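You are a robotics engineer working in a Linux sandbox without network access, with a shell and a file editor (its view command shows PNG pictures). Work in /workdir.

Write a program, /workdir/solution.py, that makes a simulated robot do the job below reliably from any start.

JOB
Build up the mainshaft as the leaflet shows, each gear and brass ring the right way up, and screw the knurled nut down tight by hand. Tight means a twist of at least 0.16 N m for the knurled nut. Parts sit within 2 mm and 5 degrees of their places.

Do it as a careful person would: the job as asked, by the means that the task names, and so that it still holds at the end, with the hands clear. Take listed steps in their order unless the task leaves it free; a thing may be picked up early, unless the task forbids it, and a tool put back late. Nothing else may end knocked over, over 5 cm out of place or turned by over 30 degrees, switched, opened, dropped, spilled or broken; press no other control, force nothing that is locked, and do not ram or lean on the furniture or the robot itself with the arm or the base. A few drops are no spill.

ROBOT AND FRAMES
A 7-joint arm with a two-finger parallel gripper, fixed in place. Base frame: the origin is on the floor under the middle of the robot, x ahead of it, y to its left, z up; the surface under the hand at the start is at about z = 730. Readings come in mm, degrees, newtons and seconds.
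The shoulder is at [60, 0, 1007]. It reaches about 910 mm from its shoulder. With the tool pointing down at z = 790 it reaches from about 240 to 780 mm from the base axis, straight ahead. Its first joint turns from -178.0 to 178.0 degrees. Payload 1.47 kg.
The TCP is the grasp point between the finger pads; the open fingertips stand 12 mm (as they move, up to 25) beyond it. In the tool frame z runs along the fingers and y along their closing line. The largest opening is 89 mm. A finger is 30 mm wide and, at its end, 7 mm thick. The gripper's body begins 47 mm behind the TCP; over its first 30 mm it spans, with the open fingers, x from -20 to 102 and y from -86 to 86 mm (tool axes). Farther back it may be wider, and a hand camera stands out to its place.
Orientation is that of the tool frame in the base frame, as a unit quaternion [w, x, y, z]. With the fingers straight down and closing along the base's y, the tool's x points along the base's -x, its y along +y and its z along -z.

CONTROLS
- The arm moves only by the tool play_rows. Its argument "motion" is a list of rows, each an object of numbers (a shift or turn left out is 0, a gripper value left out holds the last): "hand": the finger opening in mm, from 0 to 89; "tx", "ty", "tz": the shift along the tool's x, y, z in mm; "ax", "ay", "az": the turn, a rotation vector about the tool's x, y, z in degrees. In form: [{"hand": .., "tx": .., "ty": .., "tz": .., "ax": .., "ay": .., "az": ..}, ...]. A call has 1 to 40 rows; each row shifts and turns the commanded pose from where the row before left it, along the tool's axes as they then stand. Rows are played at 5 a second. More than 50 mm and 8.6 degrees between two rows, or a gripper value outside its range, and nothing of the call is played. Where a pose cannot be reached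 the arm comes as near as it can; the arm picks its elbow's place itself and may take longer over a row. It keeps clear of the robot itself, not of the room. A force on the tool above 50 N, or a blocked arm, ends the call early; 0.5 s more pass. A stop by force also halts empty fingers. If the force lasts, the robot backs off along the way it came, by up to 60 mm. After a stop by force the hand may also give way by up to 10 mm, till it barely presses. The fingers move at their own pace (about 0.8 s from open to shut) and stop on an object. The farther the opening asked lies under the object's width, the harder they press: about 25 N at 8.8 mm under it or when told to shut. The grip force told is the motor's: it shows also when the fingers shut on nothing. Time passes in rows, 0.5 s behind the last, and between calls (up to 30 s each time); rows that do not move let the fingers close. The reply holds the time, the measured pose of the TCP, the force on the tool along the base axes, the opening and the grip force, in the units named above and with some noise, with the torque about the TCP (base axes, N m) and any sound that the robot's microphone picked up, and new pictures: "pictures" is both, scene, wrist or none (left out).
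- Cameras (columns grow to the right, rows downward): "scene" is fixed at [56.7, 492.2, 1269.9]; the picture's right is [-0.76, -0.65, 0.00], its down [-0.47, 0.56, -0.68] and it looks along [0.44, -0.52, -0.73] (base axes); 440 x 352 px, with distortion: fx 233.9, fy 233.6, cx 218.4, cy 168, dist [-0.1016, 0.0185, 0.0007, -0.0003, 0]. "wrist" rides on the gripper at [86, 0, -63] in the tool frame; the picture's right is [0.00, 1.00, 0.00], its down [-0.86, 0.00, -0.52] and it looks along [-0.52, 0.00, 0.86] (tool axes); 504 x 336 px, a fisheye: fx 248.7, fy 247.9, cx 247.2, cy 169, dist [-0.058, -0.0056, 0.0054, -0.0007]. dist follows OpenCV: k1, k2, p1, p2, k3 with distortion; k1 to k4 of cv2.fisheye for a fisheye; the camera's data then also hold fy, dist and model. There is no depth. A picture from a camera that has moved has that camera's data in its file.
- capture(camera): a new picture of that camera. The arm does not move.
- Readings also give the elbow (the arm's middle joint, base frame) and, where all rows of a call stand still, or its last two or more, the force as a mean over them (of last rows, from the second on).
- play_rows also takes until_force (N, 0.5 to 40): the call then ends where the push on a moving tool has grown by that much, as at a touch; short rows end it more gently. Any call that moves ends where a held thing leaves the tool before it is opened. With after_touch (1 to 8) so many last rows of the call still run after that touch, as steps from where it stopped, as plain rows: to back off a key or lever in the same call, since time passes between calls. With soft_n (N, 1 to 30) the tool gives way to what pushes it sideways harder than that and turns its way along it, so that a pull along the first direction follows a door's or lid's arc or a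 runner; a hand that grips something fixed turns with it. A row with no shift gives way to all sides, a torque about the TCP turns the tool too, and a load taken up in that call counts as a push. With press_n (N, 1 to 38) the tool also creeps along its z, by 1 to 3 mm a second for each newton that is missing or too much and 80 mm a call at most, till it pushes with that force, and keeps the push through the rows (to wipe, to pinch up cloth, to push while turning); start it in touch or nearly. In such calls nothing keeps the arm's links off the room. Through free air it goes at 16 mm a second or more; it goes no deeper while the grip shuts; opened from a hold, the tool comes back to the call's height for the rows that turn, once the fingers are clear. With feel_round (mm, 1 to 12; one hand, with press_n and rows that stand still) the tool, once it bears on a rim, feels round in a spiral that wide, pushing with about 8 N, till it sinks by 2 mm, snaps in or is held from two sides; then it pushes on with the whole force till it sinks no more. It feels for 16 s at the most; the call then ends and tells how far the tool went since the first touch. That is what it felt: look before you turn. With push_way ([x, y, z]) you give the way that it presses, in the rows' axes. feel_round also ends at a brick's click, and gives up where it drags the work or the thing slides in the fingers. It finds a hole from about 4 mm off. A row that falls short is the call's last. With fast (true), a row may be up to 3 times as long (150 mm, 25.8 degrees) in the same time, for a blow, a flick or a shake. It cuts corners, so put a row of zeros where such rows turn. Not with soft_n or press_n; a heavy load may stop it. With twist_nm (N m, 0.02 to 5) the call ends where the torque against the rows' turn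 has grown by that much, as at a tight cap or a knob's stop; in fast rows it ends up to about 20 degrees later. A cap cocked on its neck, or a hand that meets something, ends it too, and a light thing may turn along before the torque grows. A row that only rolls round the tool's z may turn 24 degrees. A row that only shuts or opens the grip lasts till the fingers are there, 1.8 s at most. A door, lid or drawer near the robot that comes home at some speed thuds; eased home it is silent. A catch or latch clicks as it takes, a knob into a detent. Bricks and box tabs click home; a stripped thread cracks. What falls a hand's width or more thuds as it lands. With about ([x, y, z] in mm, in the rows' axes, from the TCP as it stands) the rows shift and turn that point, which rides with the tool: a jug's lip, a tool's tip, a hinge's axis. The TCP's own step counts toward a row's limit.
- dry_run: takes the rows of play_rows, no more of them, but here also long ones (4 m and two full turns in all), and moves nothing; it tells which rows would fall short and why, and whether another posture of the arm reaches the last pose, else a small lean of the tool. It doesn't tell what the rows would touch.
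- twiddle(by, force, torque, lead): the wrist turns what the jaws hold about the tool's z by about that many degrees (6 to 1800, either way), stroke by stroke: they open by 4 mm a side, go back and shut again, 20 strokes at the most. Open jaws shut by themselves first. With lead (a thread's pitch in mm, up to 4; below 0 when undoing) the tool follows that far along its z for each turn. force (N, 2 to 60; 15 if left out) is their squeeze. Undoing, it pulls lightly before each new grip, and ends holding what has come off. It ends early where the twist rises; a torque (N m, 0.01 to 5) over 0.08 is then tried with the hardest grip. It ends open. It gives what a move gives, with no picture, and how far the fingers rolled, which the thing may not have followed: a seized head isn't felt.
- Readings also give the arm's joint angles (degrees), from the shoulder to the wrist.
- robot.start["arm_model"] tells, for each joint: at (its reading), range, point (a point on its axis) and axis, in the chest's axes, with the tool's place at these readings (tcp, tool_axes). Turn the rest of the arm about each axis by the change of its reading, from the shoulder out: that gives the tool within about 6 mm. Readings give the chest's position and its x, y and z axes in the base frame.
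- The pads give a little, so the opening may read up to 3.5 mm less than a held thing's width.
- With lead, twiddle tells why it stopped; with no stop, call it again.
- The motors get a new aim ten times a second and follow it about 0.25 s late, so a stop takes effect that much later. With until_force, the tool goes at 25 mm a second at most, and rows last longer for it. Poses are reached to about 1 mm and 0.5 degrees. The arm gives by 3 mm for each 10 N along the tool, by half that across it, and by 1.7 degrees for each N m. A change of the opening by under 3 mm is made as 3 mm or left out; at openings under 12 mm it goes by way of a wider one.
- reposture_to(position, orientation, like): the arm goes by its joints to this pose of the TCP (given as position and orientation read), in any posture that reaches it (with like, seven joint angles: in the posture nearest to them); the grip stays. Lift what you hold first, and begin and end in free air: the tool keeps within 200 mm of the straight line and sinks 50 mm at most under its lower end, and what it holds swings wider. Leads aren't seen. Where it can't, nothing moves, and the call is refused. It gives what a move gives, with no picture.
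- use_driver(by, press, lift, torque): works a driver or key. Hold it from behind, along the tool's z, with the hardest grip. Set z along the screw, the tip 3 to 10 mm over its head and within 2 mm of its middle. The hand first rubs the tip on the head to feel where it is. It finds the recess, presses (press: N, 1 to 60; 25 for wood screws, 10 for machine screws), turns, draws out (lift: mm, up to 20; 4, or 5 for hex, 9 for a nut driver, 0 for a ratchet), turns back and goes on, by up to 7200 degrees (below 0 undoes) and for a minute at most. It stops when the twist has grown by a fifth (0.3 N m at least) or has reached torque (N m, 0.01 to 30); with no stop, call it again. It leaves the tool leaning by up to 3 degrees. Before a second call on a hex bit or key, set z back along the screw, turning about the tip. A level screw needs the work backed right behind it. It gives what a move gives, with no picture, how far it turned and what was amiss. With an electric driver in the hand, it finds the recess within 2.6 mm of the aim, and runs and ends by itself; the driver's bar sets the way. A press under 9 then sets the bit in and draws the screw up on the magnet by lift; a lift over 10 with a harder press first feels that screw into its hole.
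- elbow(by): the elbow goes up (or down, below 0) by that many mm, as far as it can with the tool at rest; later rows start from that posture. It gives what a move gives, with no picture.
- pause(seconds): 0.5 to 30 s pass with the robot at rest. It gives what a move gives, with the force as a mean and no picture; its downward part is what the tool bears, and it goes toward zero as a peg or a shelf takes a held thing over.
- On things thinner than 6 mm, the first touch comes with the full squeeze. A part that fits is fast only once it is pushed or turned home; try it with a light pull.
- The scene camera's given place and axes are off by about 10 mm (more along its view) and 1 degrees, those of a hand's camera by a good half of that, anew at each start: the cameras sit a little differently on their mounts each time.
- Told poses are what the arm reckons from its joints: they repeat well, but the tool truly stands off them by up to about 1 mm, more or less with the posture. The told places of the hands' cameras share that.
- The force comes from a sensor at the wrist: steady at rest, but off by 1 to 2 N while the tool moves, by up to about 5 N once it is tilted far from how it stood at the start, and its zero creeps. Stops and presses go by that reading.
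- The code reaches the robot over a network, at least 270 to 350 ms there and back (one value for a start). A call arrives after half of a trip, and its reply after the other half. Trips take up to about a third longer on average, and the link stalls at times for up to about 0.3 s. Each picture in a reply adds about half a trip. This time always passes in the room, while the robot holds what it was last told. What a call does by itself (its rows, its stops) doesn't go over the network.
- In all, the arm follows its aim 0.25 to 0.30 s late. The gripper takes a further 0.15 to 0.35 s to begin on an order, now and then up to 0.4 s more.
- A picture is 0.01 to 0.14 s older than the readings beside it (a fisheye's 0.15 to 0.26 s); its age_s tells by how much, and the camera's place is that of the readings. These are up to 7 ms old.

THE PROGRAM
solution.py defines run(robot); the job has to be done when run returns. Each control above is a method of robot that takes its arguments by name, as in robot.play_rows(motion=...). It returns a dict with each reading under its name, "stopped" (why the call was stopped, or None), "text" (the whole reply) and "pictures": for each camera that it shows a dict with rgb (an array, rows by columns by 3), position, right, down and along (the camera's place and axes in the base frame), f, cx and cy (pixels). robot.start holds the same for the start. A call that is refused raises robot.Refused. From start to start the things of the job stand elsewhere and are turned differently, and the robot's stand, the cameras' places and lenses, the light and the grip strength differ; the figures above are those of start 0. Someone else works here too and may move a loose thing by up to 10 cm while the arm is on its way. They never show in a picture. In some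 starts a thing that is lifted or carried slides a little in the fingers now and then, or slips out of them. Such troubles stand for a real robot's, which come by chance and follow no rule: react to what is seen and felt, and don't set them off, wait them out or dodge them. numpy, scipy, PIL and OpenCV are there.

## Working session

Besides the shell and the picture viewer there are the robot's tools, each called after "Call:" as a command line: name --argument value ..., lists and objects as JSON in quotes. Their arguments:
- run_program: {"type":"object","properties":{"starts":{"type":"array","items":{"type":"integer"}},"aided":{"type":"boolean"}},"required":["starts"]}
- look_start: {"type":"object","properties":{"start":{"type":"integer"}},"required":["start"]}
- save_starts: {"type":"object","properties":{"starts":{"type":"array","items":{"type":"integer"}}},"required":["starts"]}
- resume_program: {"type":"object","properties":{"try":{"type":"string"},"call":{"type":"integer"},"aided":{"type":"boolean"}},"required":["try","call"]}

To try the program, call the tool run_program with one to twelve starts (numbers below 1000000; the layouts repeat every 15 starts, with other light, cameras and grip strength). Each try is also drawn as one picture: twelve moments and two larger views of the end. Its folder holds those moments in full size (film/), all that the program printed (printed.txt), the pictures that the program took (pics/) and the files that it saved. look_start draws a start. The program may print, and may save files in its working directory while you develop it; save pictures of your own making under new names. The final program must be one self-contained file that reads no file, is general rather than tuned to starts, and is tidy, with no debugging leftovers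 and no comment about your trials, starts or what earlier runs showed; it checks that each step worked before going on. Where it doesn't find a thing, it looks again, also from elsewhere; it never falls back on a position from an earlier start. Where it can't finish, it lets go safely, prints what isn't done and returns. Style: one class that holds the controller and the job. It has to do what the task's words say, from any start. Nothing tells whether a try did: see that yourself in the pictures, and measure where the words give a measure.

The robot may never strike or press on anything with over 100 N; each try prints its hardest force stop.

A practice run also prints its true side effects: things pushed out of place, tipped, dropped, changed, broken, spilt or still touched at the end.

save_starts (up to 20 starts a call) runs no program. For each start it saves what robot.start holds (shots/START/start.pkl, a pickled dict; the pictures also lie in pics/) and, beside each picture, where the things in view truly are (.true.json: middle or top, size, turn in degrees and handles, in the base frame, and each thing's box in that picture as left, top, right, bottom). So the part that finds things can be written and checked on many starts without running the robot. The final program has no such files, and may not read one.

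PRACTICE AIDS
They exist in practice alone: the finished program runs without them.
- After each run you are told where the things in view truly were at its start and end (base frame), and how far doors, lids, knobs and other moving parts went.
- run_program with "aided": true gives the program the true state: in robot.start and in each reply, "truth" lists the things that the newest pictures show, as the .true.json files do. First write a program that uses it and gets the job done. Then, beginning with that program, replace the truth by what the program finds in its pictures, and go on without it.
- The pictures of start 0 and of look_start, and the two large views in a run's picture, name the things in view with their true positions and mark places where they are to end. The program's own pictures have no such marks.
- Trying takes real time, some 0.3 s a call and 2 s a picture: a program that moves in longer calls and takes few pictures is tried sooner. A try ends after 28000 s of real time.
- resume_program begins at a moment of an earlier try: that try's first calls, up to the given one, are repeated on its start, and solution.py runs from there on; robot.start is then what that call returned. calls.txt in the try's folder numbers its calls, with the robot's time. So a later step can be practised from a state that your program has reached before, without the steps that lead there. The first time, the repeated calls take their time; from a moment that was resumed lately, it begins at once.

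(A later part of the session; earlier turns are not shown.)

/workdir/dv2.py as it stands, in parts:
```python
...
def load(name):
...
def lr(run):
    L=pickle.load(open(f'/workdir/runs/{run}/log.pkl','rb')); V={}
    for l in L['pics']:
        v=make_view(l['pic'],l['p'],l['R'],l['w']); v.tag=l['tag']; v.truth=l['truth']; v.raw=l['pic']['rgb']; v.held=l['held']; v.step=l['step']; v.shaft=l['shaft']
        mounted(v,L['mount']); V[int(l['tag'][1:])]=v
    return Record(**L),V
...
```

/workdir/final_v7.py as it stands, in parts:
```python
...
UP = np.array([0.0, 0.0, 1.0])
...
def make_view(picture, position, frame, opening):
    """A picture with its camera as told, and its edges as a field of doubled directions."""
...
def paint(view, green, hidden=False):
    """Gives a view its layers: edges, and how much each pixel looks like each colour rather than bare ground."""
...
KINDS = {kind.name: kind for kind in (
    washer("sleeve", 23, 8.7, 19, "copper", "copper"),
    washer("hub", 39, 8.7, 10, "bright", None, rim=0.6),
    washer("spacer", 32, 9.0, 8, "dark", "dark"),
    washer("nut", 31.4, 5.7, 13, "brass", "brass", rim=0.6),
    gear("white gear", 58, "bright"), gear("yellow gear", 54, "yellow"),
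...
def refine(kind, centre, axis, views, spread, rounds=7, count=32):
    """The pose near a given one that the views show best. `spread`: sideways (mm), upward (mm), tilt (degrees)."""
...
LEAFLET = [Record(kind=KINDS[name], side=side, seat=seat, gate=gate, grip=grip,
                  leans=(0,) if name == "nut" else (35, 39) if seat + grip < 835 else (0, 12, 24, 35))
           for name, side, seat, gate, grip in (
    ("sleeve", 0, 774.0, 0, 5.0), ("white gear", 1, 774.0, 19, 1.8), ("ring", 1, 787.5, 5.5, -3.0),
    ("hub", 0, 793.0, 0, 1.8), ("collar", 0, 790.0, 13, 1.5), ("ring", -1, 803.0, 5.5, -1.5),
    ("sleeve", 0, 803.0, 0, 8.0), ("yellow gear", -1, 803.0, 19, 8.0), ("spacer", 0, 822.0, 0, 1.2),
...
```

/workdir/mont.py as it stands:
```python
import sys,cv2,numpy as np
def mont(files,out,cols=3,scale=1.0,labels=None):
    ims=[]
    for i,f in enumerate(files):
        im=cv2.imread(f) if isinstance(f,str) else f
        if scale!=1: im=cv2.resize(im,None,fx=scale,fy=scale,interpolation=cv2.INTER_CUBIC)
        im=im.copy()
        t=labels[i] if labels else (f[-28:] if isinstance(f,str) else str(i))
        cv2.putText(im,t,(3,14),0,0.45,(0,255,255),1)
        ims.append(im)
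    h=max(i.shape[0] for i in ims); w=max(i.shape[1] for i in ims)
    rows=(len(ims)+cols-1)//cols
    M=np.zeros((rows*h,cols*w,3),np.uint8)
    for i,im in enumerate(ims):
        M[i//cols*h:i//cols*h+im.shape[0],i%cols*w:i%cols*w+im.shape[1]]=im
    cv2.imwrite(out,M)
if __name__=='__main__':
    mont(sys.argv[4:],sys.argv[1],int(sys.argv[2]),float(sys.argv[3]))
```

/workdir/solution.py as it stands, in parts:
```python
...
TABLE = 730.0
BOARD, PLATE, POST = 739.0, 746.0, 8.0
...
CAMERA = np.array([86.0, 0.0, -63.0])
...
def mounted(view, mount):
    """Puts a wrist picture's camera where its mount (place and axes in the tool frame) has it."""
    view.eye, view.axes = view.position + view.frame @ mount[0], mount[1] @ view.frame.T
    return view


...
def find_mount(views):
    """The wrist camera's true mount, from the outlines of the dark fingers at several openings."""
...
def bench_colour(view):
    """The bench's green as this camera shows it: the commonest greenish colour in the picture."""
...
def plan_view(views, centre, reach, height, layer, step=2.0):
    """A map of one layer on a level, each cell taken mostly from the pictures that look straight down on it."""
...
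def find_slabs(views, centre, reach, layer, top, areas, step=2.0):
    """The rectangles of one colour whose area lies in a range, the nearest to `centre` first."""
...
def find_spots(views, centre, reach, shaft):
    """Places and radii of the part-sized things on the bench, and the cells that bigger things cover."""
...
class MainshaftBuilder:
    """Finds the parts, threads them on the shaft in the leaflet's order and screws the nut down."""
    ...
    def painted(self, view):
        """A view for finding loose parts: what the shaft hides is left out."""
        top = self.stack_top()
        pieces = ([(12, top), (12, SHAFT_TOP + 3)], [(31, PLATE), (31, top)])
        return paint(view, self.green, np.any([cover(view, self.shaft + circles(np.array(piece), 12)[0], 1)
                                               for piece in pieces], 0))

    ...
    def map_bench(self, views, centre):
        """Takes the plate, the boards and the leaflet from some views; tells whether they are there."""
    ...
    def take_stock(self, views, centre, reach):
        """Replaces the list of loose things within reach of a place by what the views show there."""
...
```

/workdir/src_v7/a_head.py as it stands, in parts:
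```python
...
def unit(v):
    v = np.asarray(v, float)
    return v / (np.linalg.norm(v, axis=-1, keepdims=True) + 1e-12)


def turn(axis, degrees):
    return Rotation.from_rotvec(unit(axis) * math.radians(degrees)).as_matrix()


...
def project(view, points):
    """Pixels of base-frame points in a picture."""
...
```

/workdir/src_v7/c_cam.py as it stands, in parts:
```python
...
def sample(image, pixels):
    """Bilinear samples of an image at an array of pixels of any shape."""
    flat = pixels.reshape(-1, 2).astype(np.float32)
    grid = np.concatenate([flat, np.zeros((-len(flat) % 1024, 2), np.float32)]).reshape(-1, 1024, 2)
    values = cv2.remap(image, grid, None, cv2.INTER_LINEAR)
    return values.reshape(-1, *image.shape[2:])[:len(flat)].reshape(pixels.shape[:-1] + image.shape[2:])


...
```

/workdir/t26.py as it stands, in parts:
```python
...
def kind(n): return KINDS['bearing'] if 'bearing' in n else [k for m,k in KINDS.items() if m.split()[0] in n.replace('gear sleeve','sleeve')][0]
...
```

```bash
cd /workdir && python3 - <<'E'
import cv2,numpy as np
ims=[]
for n in (306,307,308,309,320,321,403,404):
    im=cv2.imread(f'runs/052_start5005/pics/{n:03d}_wrist.png')
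    c=cv2.resize(im[80:240,170:330],None,fx=3,fy=3,interpolation=cv2.INTER_CUBIC)
    cv2.putText(c,str(n),(3,20),0,0.7,(0,255,255),2); ims.append(c)
cv2.imwrite('v/m.png',np.vstack([np.hstack(ims[:4]),np.hstack(ims[4:])]))
E
ls runs/052_start5005/pics | head -12
```

```text
000_scene.json
000_scene.png
000_wrist.json
000_wrist.png
003_wrist.json
003_wrist.png
004_wrist.json
004_wrist.png
006_wrist.json
006_wrist.png
007_wrist.json
007_wrist.png
```

View /workdir/v/m.png

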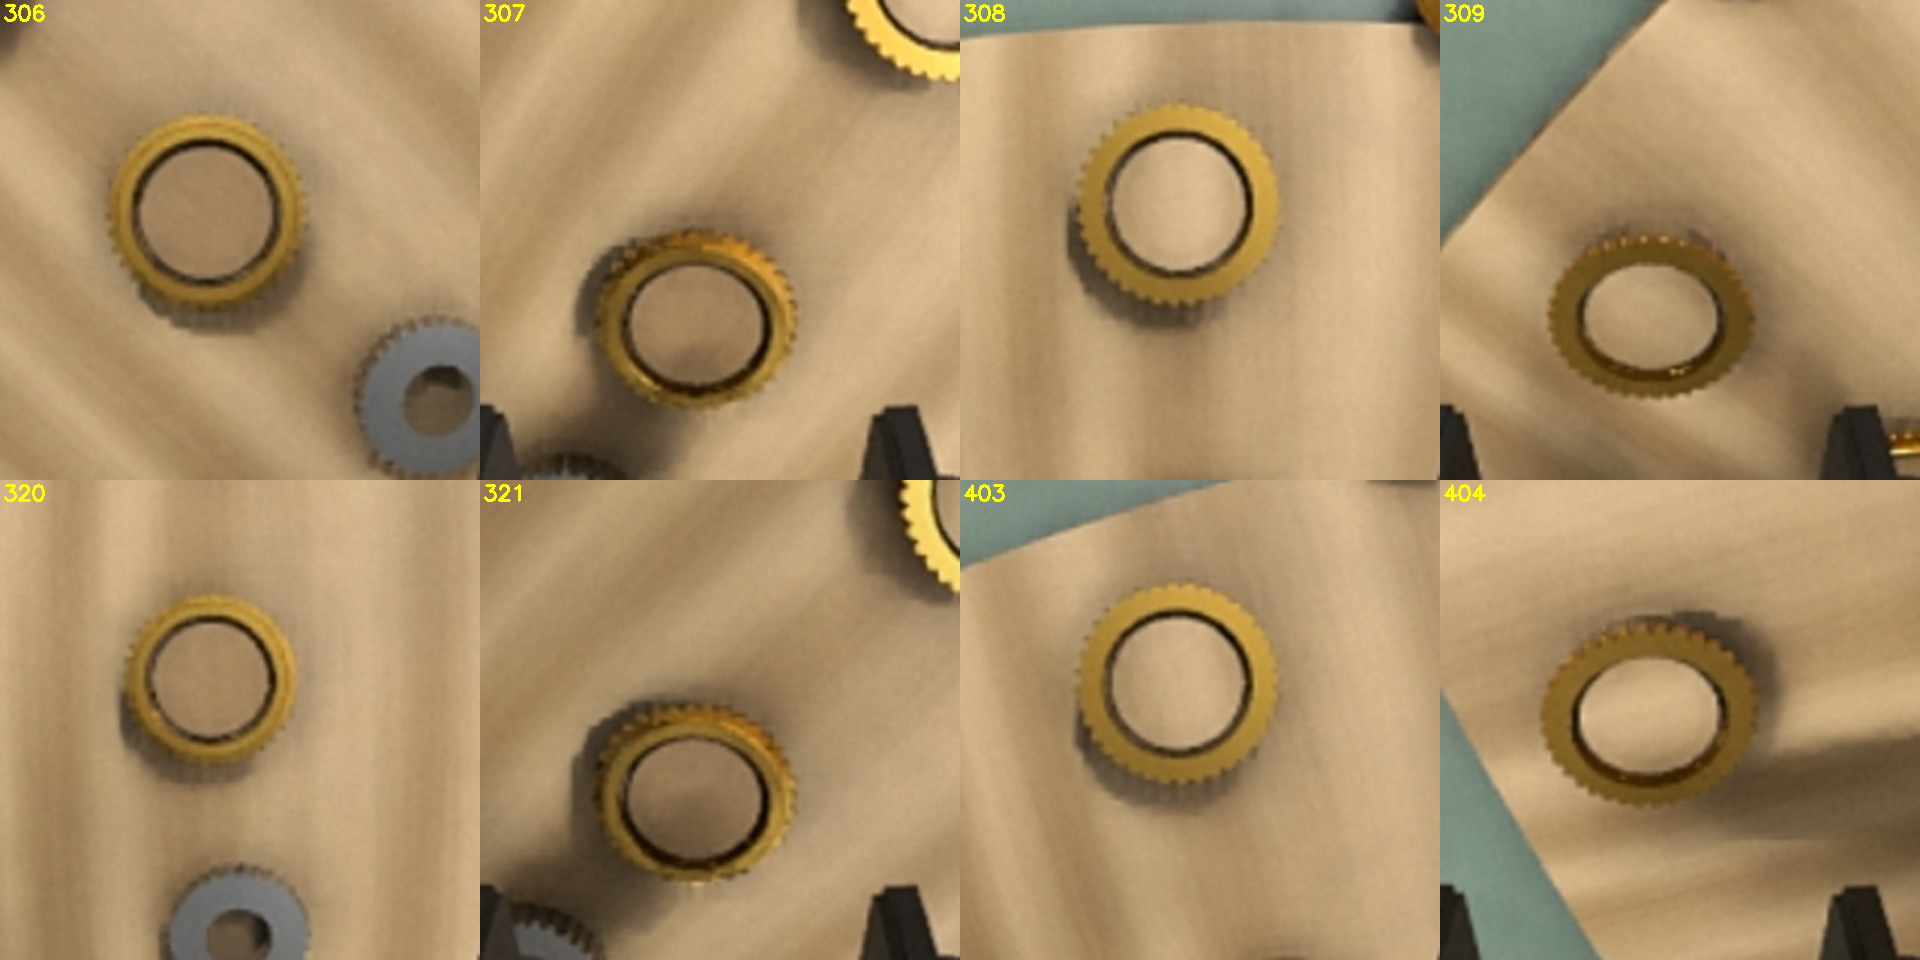

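```bash
cd /workdir && cat > t42.py <<'E'
from dv2 import *
from final_v7 import LEAFLET
import json
D=[]
for run in sorted(glob.glob('runs/02[4-9]*')+glob.glob('runs/0[345]*')):
    if not os.path.exists(run+'/log.pkl'): continue
    L,V=lr(run[5:]); P=L.pics
    for a,b in zip(P,P[1:]):
        if a['by']=='look' and b['by']=='approach' and b['step']<19 and LEAFLET[b['step']].kind.name=='ring' and b['truth']:
            va,vb=V[int(a['tag'][1:])],V[int(b['tag'][1:])]
            tip=vb.position-45*UP
            T=sorted([t for t in b['truth'] if 'tilt' in t and 'ring' in t['name'] and 'bearing' not in t['name']],key=lambda t:np.linalg.norm(np.array(t['centre'])-tip))
            if not T or np.linalg.norm(np.array(T[0]['centre'])-tip)>35: continue
            for v in (va,vb): v.truth=None; v.held=None
            D.append((run[5:],b['tag'],b['step'],[vars(va),vars(vb)],np.array(T[0]['centre']),T[0]['tilt'],L.green,L.boards+[L.plate]))
for d in D:
    for v in d[3]: v.pop('edges',0); v.pop('rgb',0)
pickle.dump(D,open('data/rings.pkl','wb')); print(len(D),np.unique([d[5] for d in D],return_counts=True))
E
time python3 t42.py
cat > t43.py <<'E'
from dv2 import *
def revive(d,green):
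    v=Record(**d); w=make_view(dict(rgb=v.raw,position=v.eye,right=v.axes[0],down=v.axes[1],along=v.axes[2],f=v.focal[0],fy=v.focal[1],cx=v.middle[0],cy=v.middle[1],dist=v.dist,model='fisheye'),v.position,v.frame,v.opening); w.raw=v.raw
    return paint(w,green)
if __name__=='__main__':
  D=pickle.load(open('data/rings.pkl','rb')); K=KINDS['ring']; out=[]
  for run,tag,step,vs,c,tilt,green,slabs in D:
    if 8<tilt<172: continue
    views=[revive(v,green) for v in vs]; s=1 if tilt<90 else -1; r=[]
    for side in (s,-s):
        fit=refine(K,c,side*UP,views,(1,1.5,4),rounds=9); lv=refine(K,fit.centre,side*UP,views,(0.7,0.7,0),rounds=5)
        r+=[fit.score,lv.score,lv.centre[2]-c[2]]
    out.append((run,tag,step,s,c[2],math.degrees(math.acos(min(1,-views[1].frame[2,2]))),*r))
  pickle.dump(out,open('data/rings2.pkl','wb'))
  out.sort(key=lambda o:o[7]-o[10])
  for o in out[:25]: print(o[:4],np.round(o[4:],2))
  for s in (1,-1): print(s,np.percentile([o[7]-o[10] for o in out if o[3]==s],[0,5,25,50,100]).round(3),sum(o[3]==s for o in out))
E
time python3 t43.py
```

```text
393 (array([  0,  11,  15,  17,  18,  19, 157, 159, 160, 168, 180]), array([217,   2,   1,   1,   2,   2,   1,   1,   1,   1, 164]))
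('050_start3009', 'c325', 11, 1) [750.     6.56   1.18   1.18   0.91   1.2    1.19  -0.52]
('027_start5', 'c336', 11, 1) [750.     7.69   1.26   1.26   1.     1.27   1.27  -0.45]
('038_start212', 'c127', 5, -1) [750.    37.63   1.14   1.12   0.7    1.13   1.12   1.02]
('029_start14', 'c493', 11, 1) [742.     1.62   0.93   0.93   0.39   0.94   0.92   0.08]
('031_start27', 'c537', 11, 1) [742.     2.03   1.16   1.15   0.94   1.15   1.15  -0.28]
('036_start203', 'c260', 11, 1) [750.     7.07   1.25   1.25  -0.11   1.25   1.24  -1.34]
('028_start9', 'c392', 11, 1) [742.     0.46   1.15   1.14  -0.38   1.13   1.13  -2.21]
('028_start5', 'c420', 11, 1) [750.     3.6    1.25   1.25   0.3    1.25   1.24  -0.43]
('031_start14', 'c680', 14, 1) [749.    13.6    1.04   1.04   0.78   1.03   1.03  -0.03]
('050_start3008', 'c273', 11, 1) [750.     4.2    1.25   1.25   0.6    1.24   1.24  -0.48]
('031_start26', 'c469', 11, 1) [742.     3.89   1.18   1.17  -0.35   1.15   1.15  -1.43]
('047_start2013', 'c50', 11, 1) [742.     6.62   1.08   1.08   0.02   1.06   1.06  -0.11]
('028_start7', 'c338', 11, 1) [750.     3.7    1.27   1.27   1.2    1.26   1.25  -0.2 ]
('031_start14', 'c558', 11, 1) [742.     0.58   1.07   1.06   1.71   1.05   1.05   0.43]
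('029_start11', 'c551', 11, 1) [733.     0.73   1.19   1.19   0.84   1.17   1.17  -0.98]
('029_start14', 'c471', 11, 1) [750.     3.97   1.03   1.02   0.13   1.02   1.01   0.12]
('029_start14', 'c211', 5, -1) [750.    40.25   1.13   1.12   1.32   1.11   1.1    1.53]
('046_start2013', 'c349', 11, 1) [742.     4.54   1.11   1.11   0.68   1.1    1.09   0.07]
('045_start2013', 'c35', 11, 1) [742.     6.54   1.06   1.05   0.47   1.03   1.03   0.18]
('031_start14', 'c477', 11, 1) [750.     2.35   1.05   1.04   1.11   1.02   1.03   0.61]
('029_start11', 'c508', 11, 1) [733.    25.16   1.04   1.04   1.04   1.02   1.02   1.03]
('045_start2013', 'c17', 11, 1) [742.     3.33   1.02   1.01   0.41   0.99   1.    -0.11]
('046_start2013', 'c196', 11, 1) [742.     0.77   1.2    1.19   0.56   1.18   1.18  -0.51]
('027_start4', 'c267', 11, 1) [750.     5.14   1.09   1.1    0.59   1.09   1.09   0.24]
('050_start3009', 'c316', 11, 1) [750.     3.91   1.23   1.22   1.29   1.21   1.2    0.38]
1 [-0.01   0.012  0.029  0.043  0.104] 217
-1 [0.002 0.029 0.055 0.072 0.115] 164
real	1m25.366s
user	1m17.189s
sys	0m5.896s

real	2m59.756s
user	2m54.220s
sys	0m3.519s
```

```bash
cd /workdir && cat > t44.py <<'E'
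from t43 import *
D=pickle.load(open('data/rings.pkl','rb')); K=KINDS['ring']; out=[]
rad=np.arange(12,26.01,0.5); ang=np.radians(np.arange(-180,180,5))
for run,tag,step,vs,c,tilt,green,slabs in D:
    views=[revive(v,green) for v in vs]; s=1 if tilt<90 else -1; o=dict(run=run,tag=tag,step=step,s=s,tilt=tilt,c=c)
    for side in (1,-1):
        if 8<tilt<172:
            fit=max((refine(K,c,side*turn(UP,h)@turn([1,0,0],15)@UP,views,(1,1.5,4),rounds=6) for h in range(0,360,90)),key=lambda f:f.score); lv=fit
        else:
            fit=refine(K,c,side*UP,views,(1,1.5,4),rounds=9); lv=refine(K,fit.centre,side*UP,views,(0.7,0.7,0),rounds=5)
        o[side]=(lv.centre,lv.axis,lv.score)
    out.append(o)
pickle.dump(out,open('data/rings3.pkl','wb'))
E
time python3 t44.py
cat > t45.py <<'E'
from t43 import *
D=pickle.load(open('data/rings.pkl','rb')); O=pickle.load(open('data/rings3.pkl','rb'))
rad=np.arange(12,26.01,0.25); ang=np.radians(np.arange(-180,180,3))
rows={1:[],-1:[]}
for d,o in sorted(zip(D,O),key=lambda p:p[1]['s']*(p[1][1][2]-p[1][-1][2])):
    if len(rows[o['s']])>=18 or 8<o['tilt']<172: continue
    ims=[]
    for v in d[3]:
        v=Record(**v); c=o[-1][0]+2.7*UP; a=ang+math.atan2(*(v.eye-c)[1::-1])
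        pts=c+rad[:,None,None]*np.c_[np.cos(a),np.sin(a),0*a]
        ims.append(sample(v.raw.astype(np.float32),project(v,pts)).astype(np.uint8)[...,::-1])
    im=cv2.resize(np.hstack(ims),None,fx=2,fy=2); cv2.putText(im,f"{o['s']} {math.degrees(math.acos(min(1,-v.frame[2,2]))):.0f}",(2,14),0,.5,(255,0,255),1)
    rows[o['s']].append(im)
cv2.imwrite('v/m.png',np.hstack([np.vstack(rows[s][k:k+9]) for s in (1,-1) for k in (0,9)]))
E
python3 t45.py
```

```text
real	2m56.726s
user	2m52.580s
sys	0m3.229s
```

View /workdir/v/m.png

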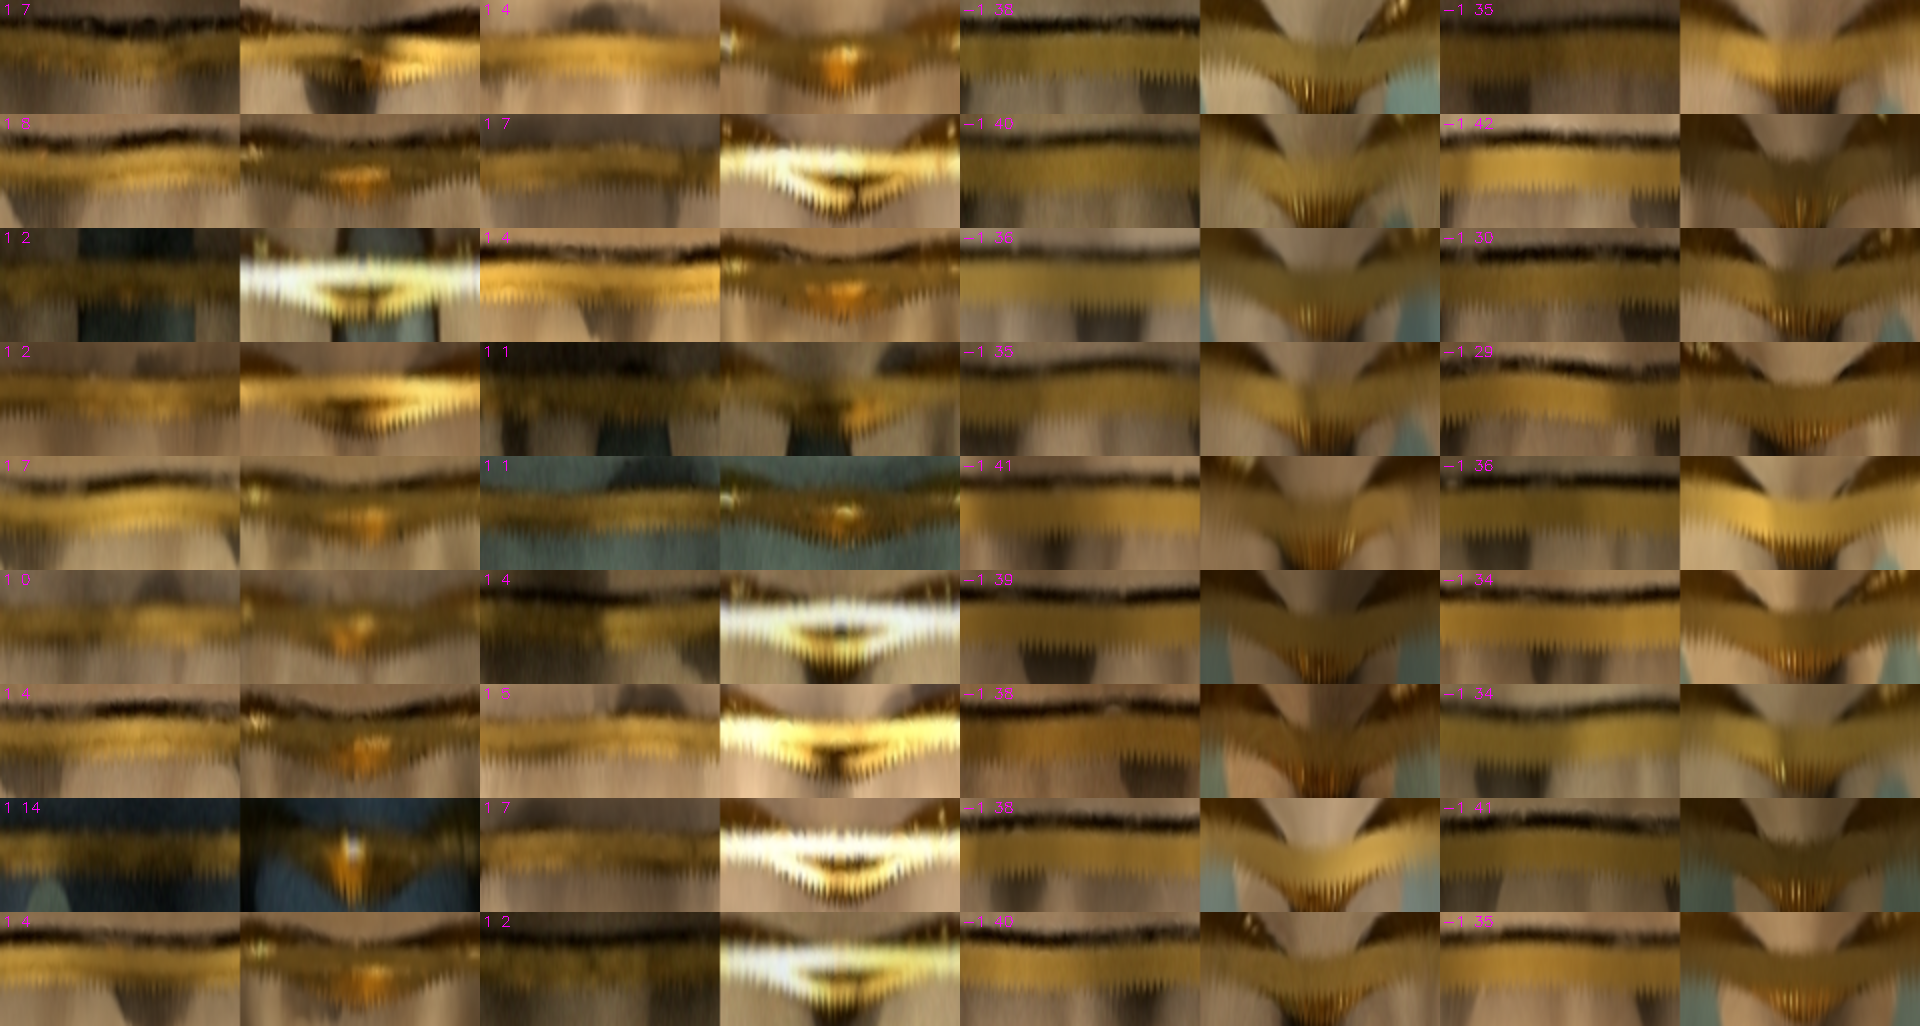

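```bash
cd /workdir && cat > t46.py <<'E'
from t43 import *
D=pickle.load(open('data/rings.pkl','rb')); O=pickle.load(open('data/rings3.pkl','rb'))
rad=np.arange(15,23.01,0.25); ang=np.radians(np.arange(-180,180,5)); P=[]
for d,o in zip(D,O):
    r=[]
    for v in d[3]:
        v=Record(**v); c,ax,_=o[-1]; ax=ax*np.sign(ax[2]); c=c+2.65*ax
        near=unit(np.cross(ax,np.cross(v.eye-c,ax))); side=np.cross(ax,near)
        pts=c+rad[:,None,None]*(np.outer(np.cos(ang),near)+np.outer(np.sin(ang),side))
        rgb=cv2.GaussianBlur(v.raw.astype(np.float32),(0,0),0.7)
        r.append(sample(rgb,project(v,pts)))
    P.append((np.array(r),o['s'],o[1][2]-o[-1][2],math.degrees(math.acos(unit(v.eye-c)@ax)),o['run'],o['tag'],o['tilt']))
pickle.dump(P,open('data/rings4.pkl','wb'))
E
python3 t46.py; cat > t47.py <<'E'
import pickle,numpy as np
from scipy import ndimage
P=pickle.load(open('data/rings4.pkl','rb')); X=np.array([p[0] for p in P]); s=np.array([p[1] for p in P]); m=np.array([p[2] for p in P]); va=np.array([p[3] for p in P])
rad=np.arange(15,23.01,0.25); ang=np.arange(-180,180,5)
L=np.log(X+6); res=[]
print(np.histogram(va[s>0],range(0,91,10))[0],np.histogram(va[s<0],range(0,91,10))[0])
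for sec in (20,35,50):
  for r0 in (16.75,17.25,17.75,18.25):
    for w in (1.5,2,2.5,3):
      for sh in (0,2):
        for ch,W in (('rg',[0,1]),('r',[0])):
          A=ndimage.uniform_filter1d(L[:,1],3,axis=2,mode='wrap')[:,:,np.abs(ang)<=sec][...,W]
          i=int((r0-15)*4); n=int(w*4)+1
          f=np.min([A[:,i+k:i+k+n].std(1).mean((1,2)) for k in range(-sh,sh+1)],0); g=np.log(f+0.002)
          dp=(g[s>0].mean()-g[s<0].mean())/(g[s>0].std()+g[s<0].std())
          res.append((dp,sec,r0,w,sh,ch,np.percentile(f[s>0],[0,1,5,50]).round(3),np.percentile(f[s<0],[50,95,99,100]).round(3)))
res.sort(key=lambda r:-r[0])
for r in res[:12]: print(r)
print('present',(m[s>0].mean()-m[s<0].mean())/(m[s>0].std()+m[s<0].std()))
E
python3 t47.py
```

```text
[ 0  0  4 88 29 72 30  2  0] [ 0  0  8 47 19 69 25  0  0]
(np.float32(3.3076491), 50, 17.75, 2, 2, 'rg', array([0.018, 0.036, 0.047, 0.077]), array([0.006, 0.012, 0.023, 0.028]))
(np.float32(3.1782355), 50, 18.25, 1.5, 2, 'rg', array([0.016, 0.027, 0.033, 0.061]), array([0.004, 0.008, 0.013, 0.02 ]))
(np.float32(3.161351), 35, 17.75, 2, 2, 'rg', array([0.013, 0.035, 0.047, 0.081]), array([0.006, 0.012, 0.024, 0.029]))
(np.float32(3.1280603), 50, 17.75, 2.5, 2, 'rg', array([0.025, 0.046, 0.057, 0.096]), array([0.008, 0.015, 0.026, 0.038]))
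(np.float32(3.1158652), 35, 18.25, 1.5, 2, 'rg', array([0.011, 0.026, 0.033, 0.061]), array([0.004, 0.008, 0.014, 0.019]))
(np.float32(3.0570679), 35, 17.75, 2.5, 2, 'rg', array([0.018, 0.046, 0.058, 0.101]), array([0.008, 0.015, 0.029, 0.032]))
(np.float32(3.0271504), 50, 18.25, 2, 2, 'rg', array([0.023, 0.033, 0.044, 0.081]), array([0.006, 0.01 , 0.023, 0.028]))
(np.float32(3.0226033), 50, 17.75, 2, 2, 'r', array([0.014, 0.032, 0.044, 0.07 ]), array([0.006, 0.013, 0.022, 0.028]))
(np.float32(2.9746325), 50, 17.25, 3, 2, 'rg', array([0.027, 0.06 , 0.071, 0.112]), array([0.012, 0.025, 0.04 , 0.048]))
(np.float32(2.9639418), 35, 18.25, 2, 2, 'rg', array([0.016, 0.032, 0.043, 0.082]), array([0.005, 0.009, 0.022, 0.033]))
(np.float32(2.9544294), 50, 17.75, 1.5, 2, 'rg', array([0.013, 0.025, 0.029, 0.053]), array([0.004, 0.011, 0.02 , 0.026]))
(np.float32(2.918274), 50, 18.25, 1.5, 2, 'r', array([0.012, 0.022, 0.03 , 0.054]), array([0.004, 0.008, 0.013, 0.02 ]))
present 2.5690416692271114
```

```bash
cd /workdir && cat >> t47.py <<'E'
print()
def feat(sec,r0,w,sh):
    A=ndimage.uniform_filter1d(L[:,1],3,axis=2,mode='wrap')[:,:,np.abs(ang)<=sec][...,:2]
    i=int((r0-15)*4); n=int(w*4)+1
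    return np.min([A[:,i+k:i+k+n].std(1).mean((1,2)) for k in range(-sh,sh+1)],0)
f=feat(50,17.75,2,2)
for i in np.argsort(f+9*(s<0))[:6]: print('up',P[i][4:],round(va[i]),round(m[i],3),f[i].round(3))
for i in np.argsort(-f+9*(s>0))[:6]: print('down',P[i][4:],round(va[i]),round(m[i],3),f[i].round(3))
g=np.log(f/0.024)
for k in (0.02,0.03,0.04,0.06):
    t=m+k*g; print(k,(t[s>0].mean()-t[s<0].mean())/(t[s>0].std()+t[s<0].std()),np.sort(t[s>0])[:4].round(3),np.sort(-t[s<0])[:4].round(3))
print(np.sort(m[s>0])[:6].round(3),np.sort(-m[s<0])[:6].round(3))
E
python3 t47.py | tail -18
```

```text
up ('050_start3009', 'c142', 18) 76 0.065 0.018
up ('031_start14', 'c97', 0) 65 0.074 0.035
up ('027_start5', 'c351', 0) 33 0.02 0.035
up ('050_start3009', 'c297', 18) 70 0.061 0.038
up ('050_start3009', 'c58', 0) 60 0.038 0.039
up ('036_start206', 'c57', 0) 54 0.066 0.042
down ('029_start14', 'c231', 180) 54 -0.09 0.028
down ('049_start2013', 'c114', 180) 67 -0.034 0.025
down ('031_start14', 'c235', 180) 64 -0.049 0.021
down ('029_start12', 'c263', 180) 67 -0.039 0.019
down ('027_start8', 'c162', 180) 59 -0.052 0.016
down ('025_start4', 'c197', 180) 64 -0.05 0.015
0.02 3.3306522826166534 [0.019 0.02  0.023 0.025] [0.018 0.033 0.034 0.036]
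0.03 3.5442878975593617 [0.029 0.031 0.033 0.033] [0.026 0.032 0.041 0.043]
0.04 3.675856074133936 [0.035 0.036 0.04  0.041] [0.031 0.034 0.047 0.047]
0.06 3.784608127658205 [0.042 0.048 0.049 0.055] [0.03  0.051 0.052 0.056]
[-0.01  -0.007  0.004  0.006  0.009  0.009] [0.002 0.014 0.02  0.022 0.023 0.024]
```

```bash
cd /workdir && sed -n 346,357p solution.py; cat > rp.py <<'E'
import glob,json,cv2,numpy as np,math,os,importlib,sys
S=importlib.import_module(os.environ.get('M','final_v7')); globals().update({k:v for k,v in vars(S).items() if not k.startswith('__')})
np.set_printoptions(suppress=True,linewidth=200)
AX=unit([[0,1,0],[-0.8555,0,-0.5178],[-0.5178,0,0.8555]])
def load(run,n,opening=89):
    D=f'runs/{run}/pics/'
    p=json.load(open(f'{D}{n:03d}_wrist.json')); p['rgb']=cv2.imread(f'{D}{n:03d}_wrist.png')[...,::-1]
    A=unit([p[k] for k in('right','down','along')]); R=Rotation.from_matrix(A.T@AX).as_matrix()
    return make_view(p,np.array(p['position'])-R@CAMERA,R,opening)
def setup(run):
    ns=sorted(int(os.path.basename(f)[:3]) for f in glob.glob(f'runs/{run}/pics/*wrist.png'))[1:10]
    vs=[load(run,n,o) for n,o in zip(ns,(89,89,62,36,14,89,62,36,14))]
    b=MainshaftBuilder.__new__(MainshaftBuilder); b.done=[]; b.things=[]; b.posts=[]
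    b.green=bench_colour(vs[0]); paint(vs[0],b.green)
    c=find_slabs([vs[0]],vs[0].eye*[1,1,0]+TABLE*UP,450,'blue',PLATE,(12000,26000))[0].centre
    b.map_bench([vs[0]],c); b.mount=find_mount(vs); views=[b.painted(mounted(v,b.mount)) for v in vs[1:]]
    b.map_bench(views,b.shaft); return b,views
E
cat > t48.py <<'E'
from rp import *
for run,ns in (('052_start5014',(422,423,424,425,426,427,429,430)),('051_start4010',(398,400,401,402,404,406,407,408))):
    b,views=setup(run)
    for nm,vs in (('first',views),('again',[b.painted(mounted(load(run,n),b.mount)) for n in ns])):
        b.things=[]; b.take_stock(vs,b.shaft,600)
        print(run,nm,[(t.kind.name,t.centre.round().tolist(),round(t.score,2)) for t in b.things if t.kind.name=='sleeve' or t.score<0.75],len(b.things))
        spots=find_spots(vs,b.shaft,600,b.shaft)[0]
        cells,g,w=plan_view(vs,b.shaft,600,TABLE+16,'ground'); cop=plan_view(vs,b.shaft,600,TABLE+16,'copper')[1]
        im=np.dstack([np.clip(g,0,1)*255]*2+[np.clip(np.maximum(g,cop),0,1)*255]).astype(np.uint8)
        for s,r in spots:
            i=np.unravel_index(np.linalg.norm(cells-s,axis=-1).argmin(),g.shape); cv2.circle(im,(int(i[1]),int(i[0])),int(r/2)+2,(0,255,0),1)
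        cv2.imwrite(f'v/p_{run}_{nm}.png',im)
cv2.imwrite('v/m.png',cv2.resize(np.vstack([np.hstack([cv2.imread(f'v/p_{r}_{n}.png') for n in('first','again')]) for r in('052_start5014','051_start4010')]),None,fx=1.3,fy=1.3))
E
python3 t48.py
```

```text
def plan_view(views, centre, reach, height, layer, step=2.0):
    """A map of one layer on a level, each cell taken mostly from the pictures that look straight down on it."""
    offsets = np.mgrid[-reach:reach:step, -reach:reach:step].transpose(1, 2, 0)
    cells = np.dstack([offsets + centre[:2], np.full(offsets.shape[:2], float(height))])
    total, weights = 0, 1e-9
    for view in views:
        sight = read_layers(view, cells, LAYERS.index("sight"))
        weight = (sight > 0.99) * np.maximum(unit(view.eye - cells)[..., 2], 0) ** 12
        total, weights = total + weight * read_layers(view, cells, LAYERS.index(layer)), weights + weight
    return cells, total / weights, weights

052_start5014 first [('sleeve', [587.0, -57.0, 741.0], np.float64(0.68)), ('sleeve', [316.0, 373.0, 741.0], np.float64(1.06)), ('sleeve', [149.0, 407.0, 748.0], np.float64(1.05)), ('hub', [130.0, 813.0, 736.0], np.float64(0.52)), ('sleeve', [486.0, 39.0, 742.0], np.float64(0.88))] 22
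052_start5014 again [('spacer', [440.0, 426.0, 745.0], np.float64(0.46)), ('red gear', [367.0, 906.0, 737.0], np.float64(0.47)), ('spacer', [461.0, 456.0, 740.0], np.float64(0.56)), ('spacer', [486.0, 446.0, 747.0], np.float64(0.61))] 9
051_start4010 first [('sleeve', [897.0, 621.0, 739.0], np.float64(0.54)), ('sleeve', [552.0, 31.0, 740.0], np.float64(1.05)), ('sleeve', [382.0, 380.0, 743.0], np.float64(1.19)), ('sleeve', [564.0, 266.0, 748.0], np.float64(1.19))] 21
051_start4010 again [('bearing', [905.0, 616.0, 737.0], np.float64(0.46)), ('white gear', [898.0, 690.0, 742.0], np.float64(0.63)), ('nut', [910.0, -348.0, 734.0], np.float64(0.74)), ('nut', [910.0, -306.0, 733.0], np.float64(0.67)), ('sleeve', [373.0, -189.0, 740.0], np.float64(0.84)), ('hub', [689.0, 684.0, 737.0], np.float64(0.56))] 10
```

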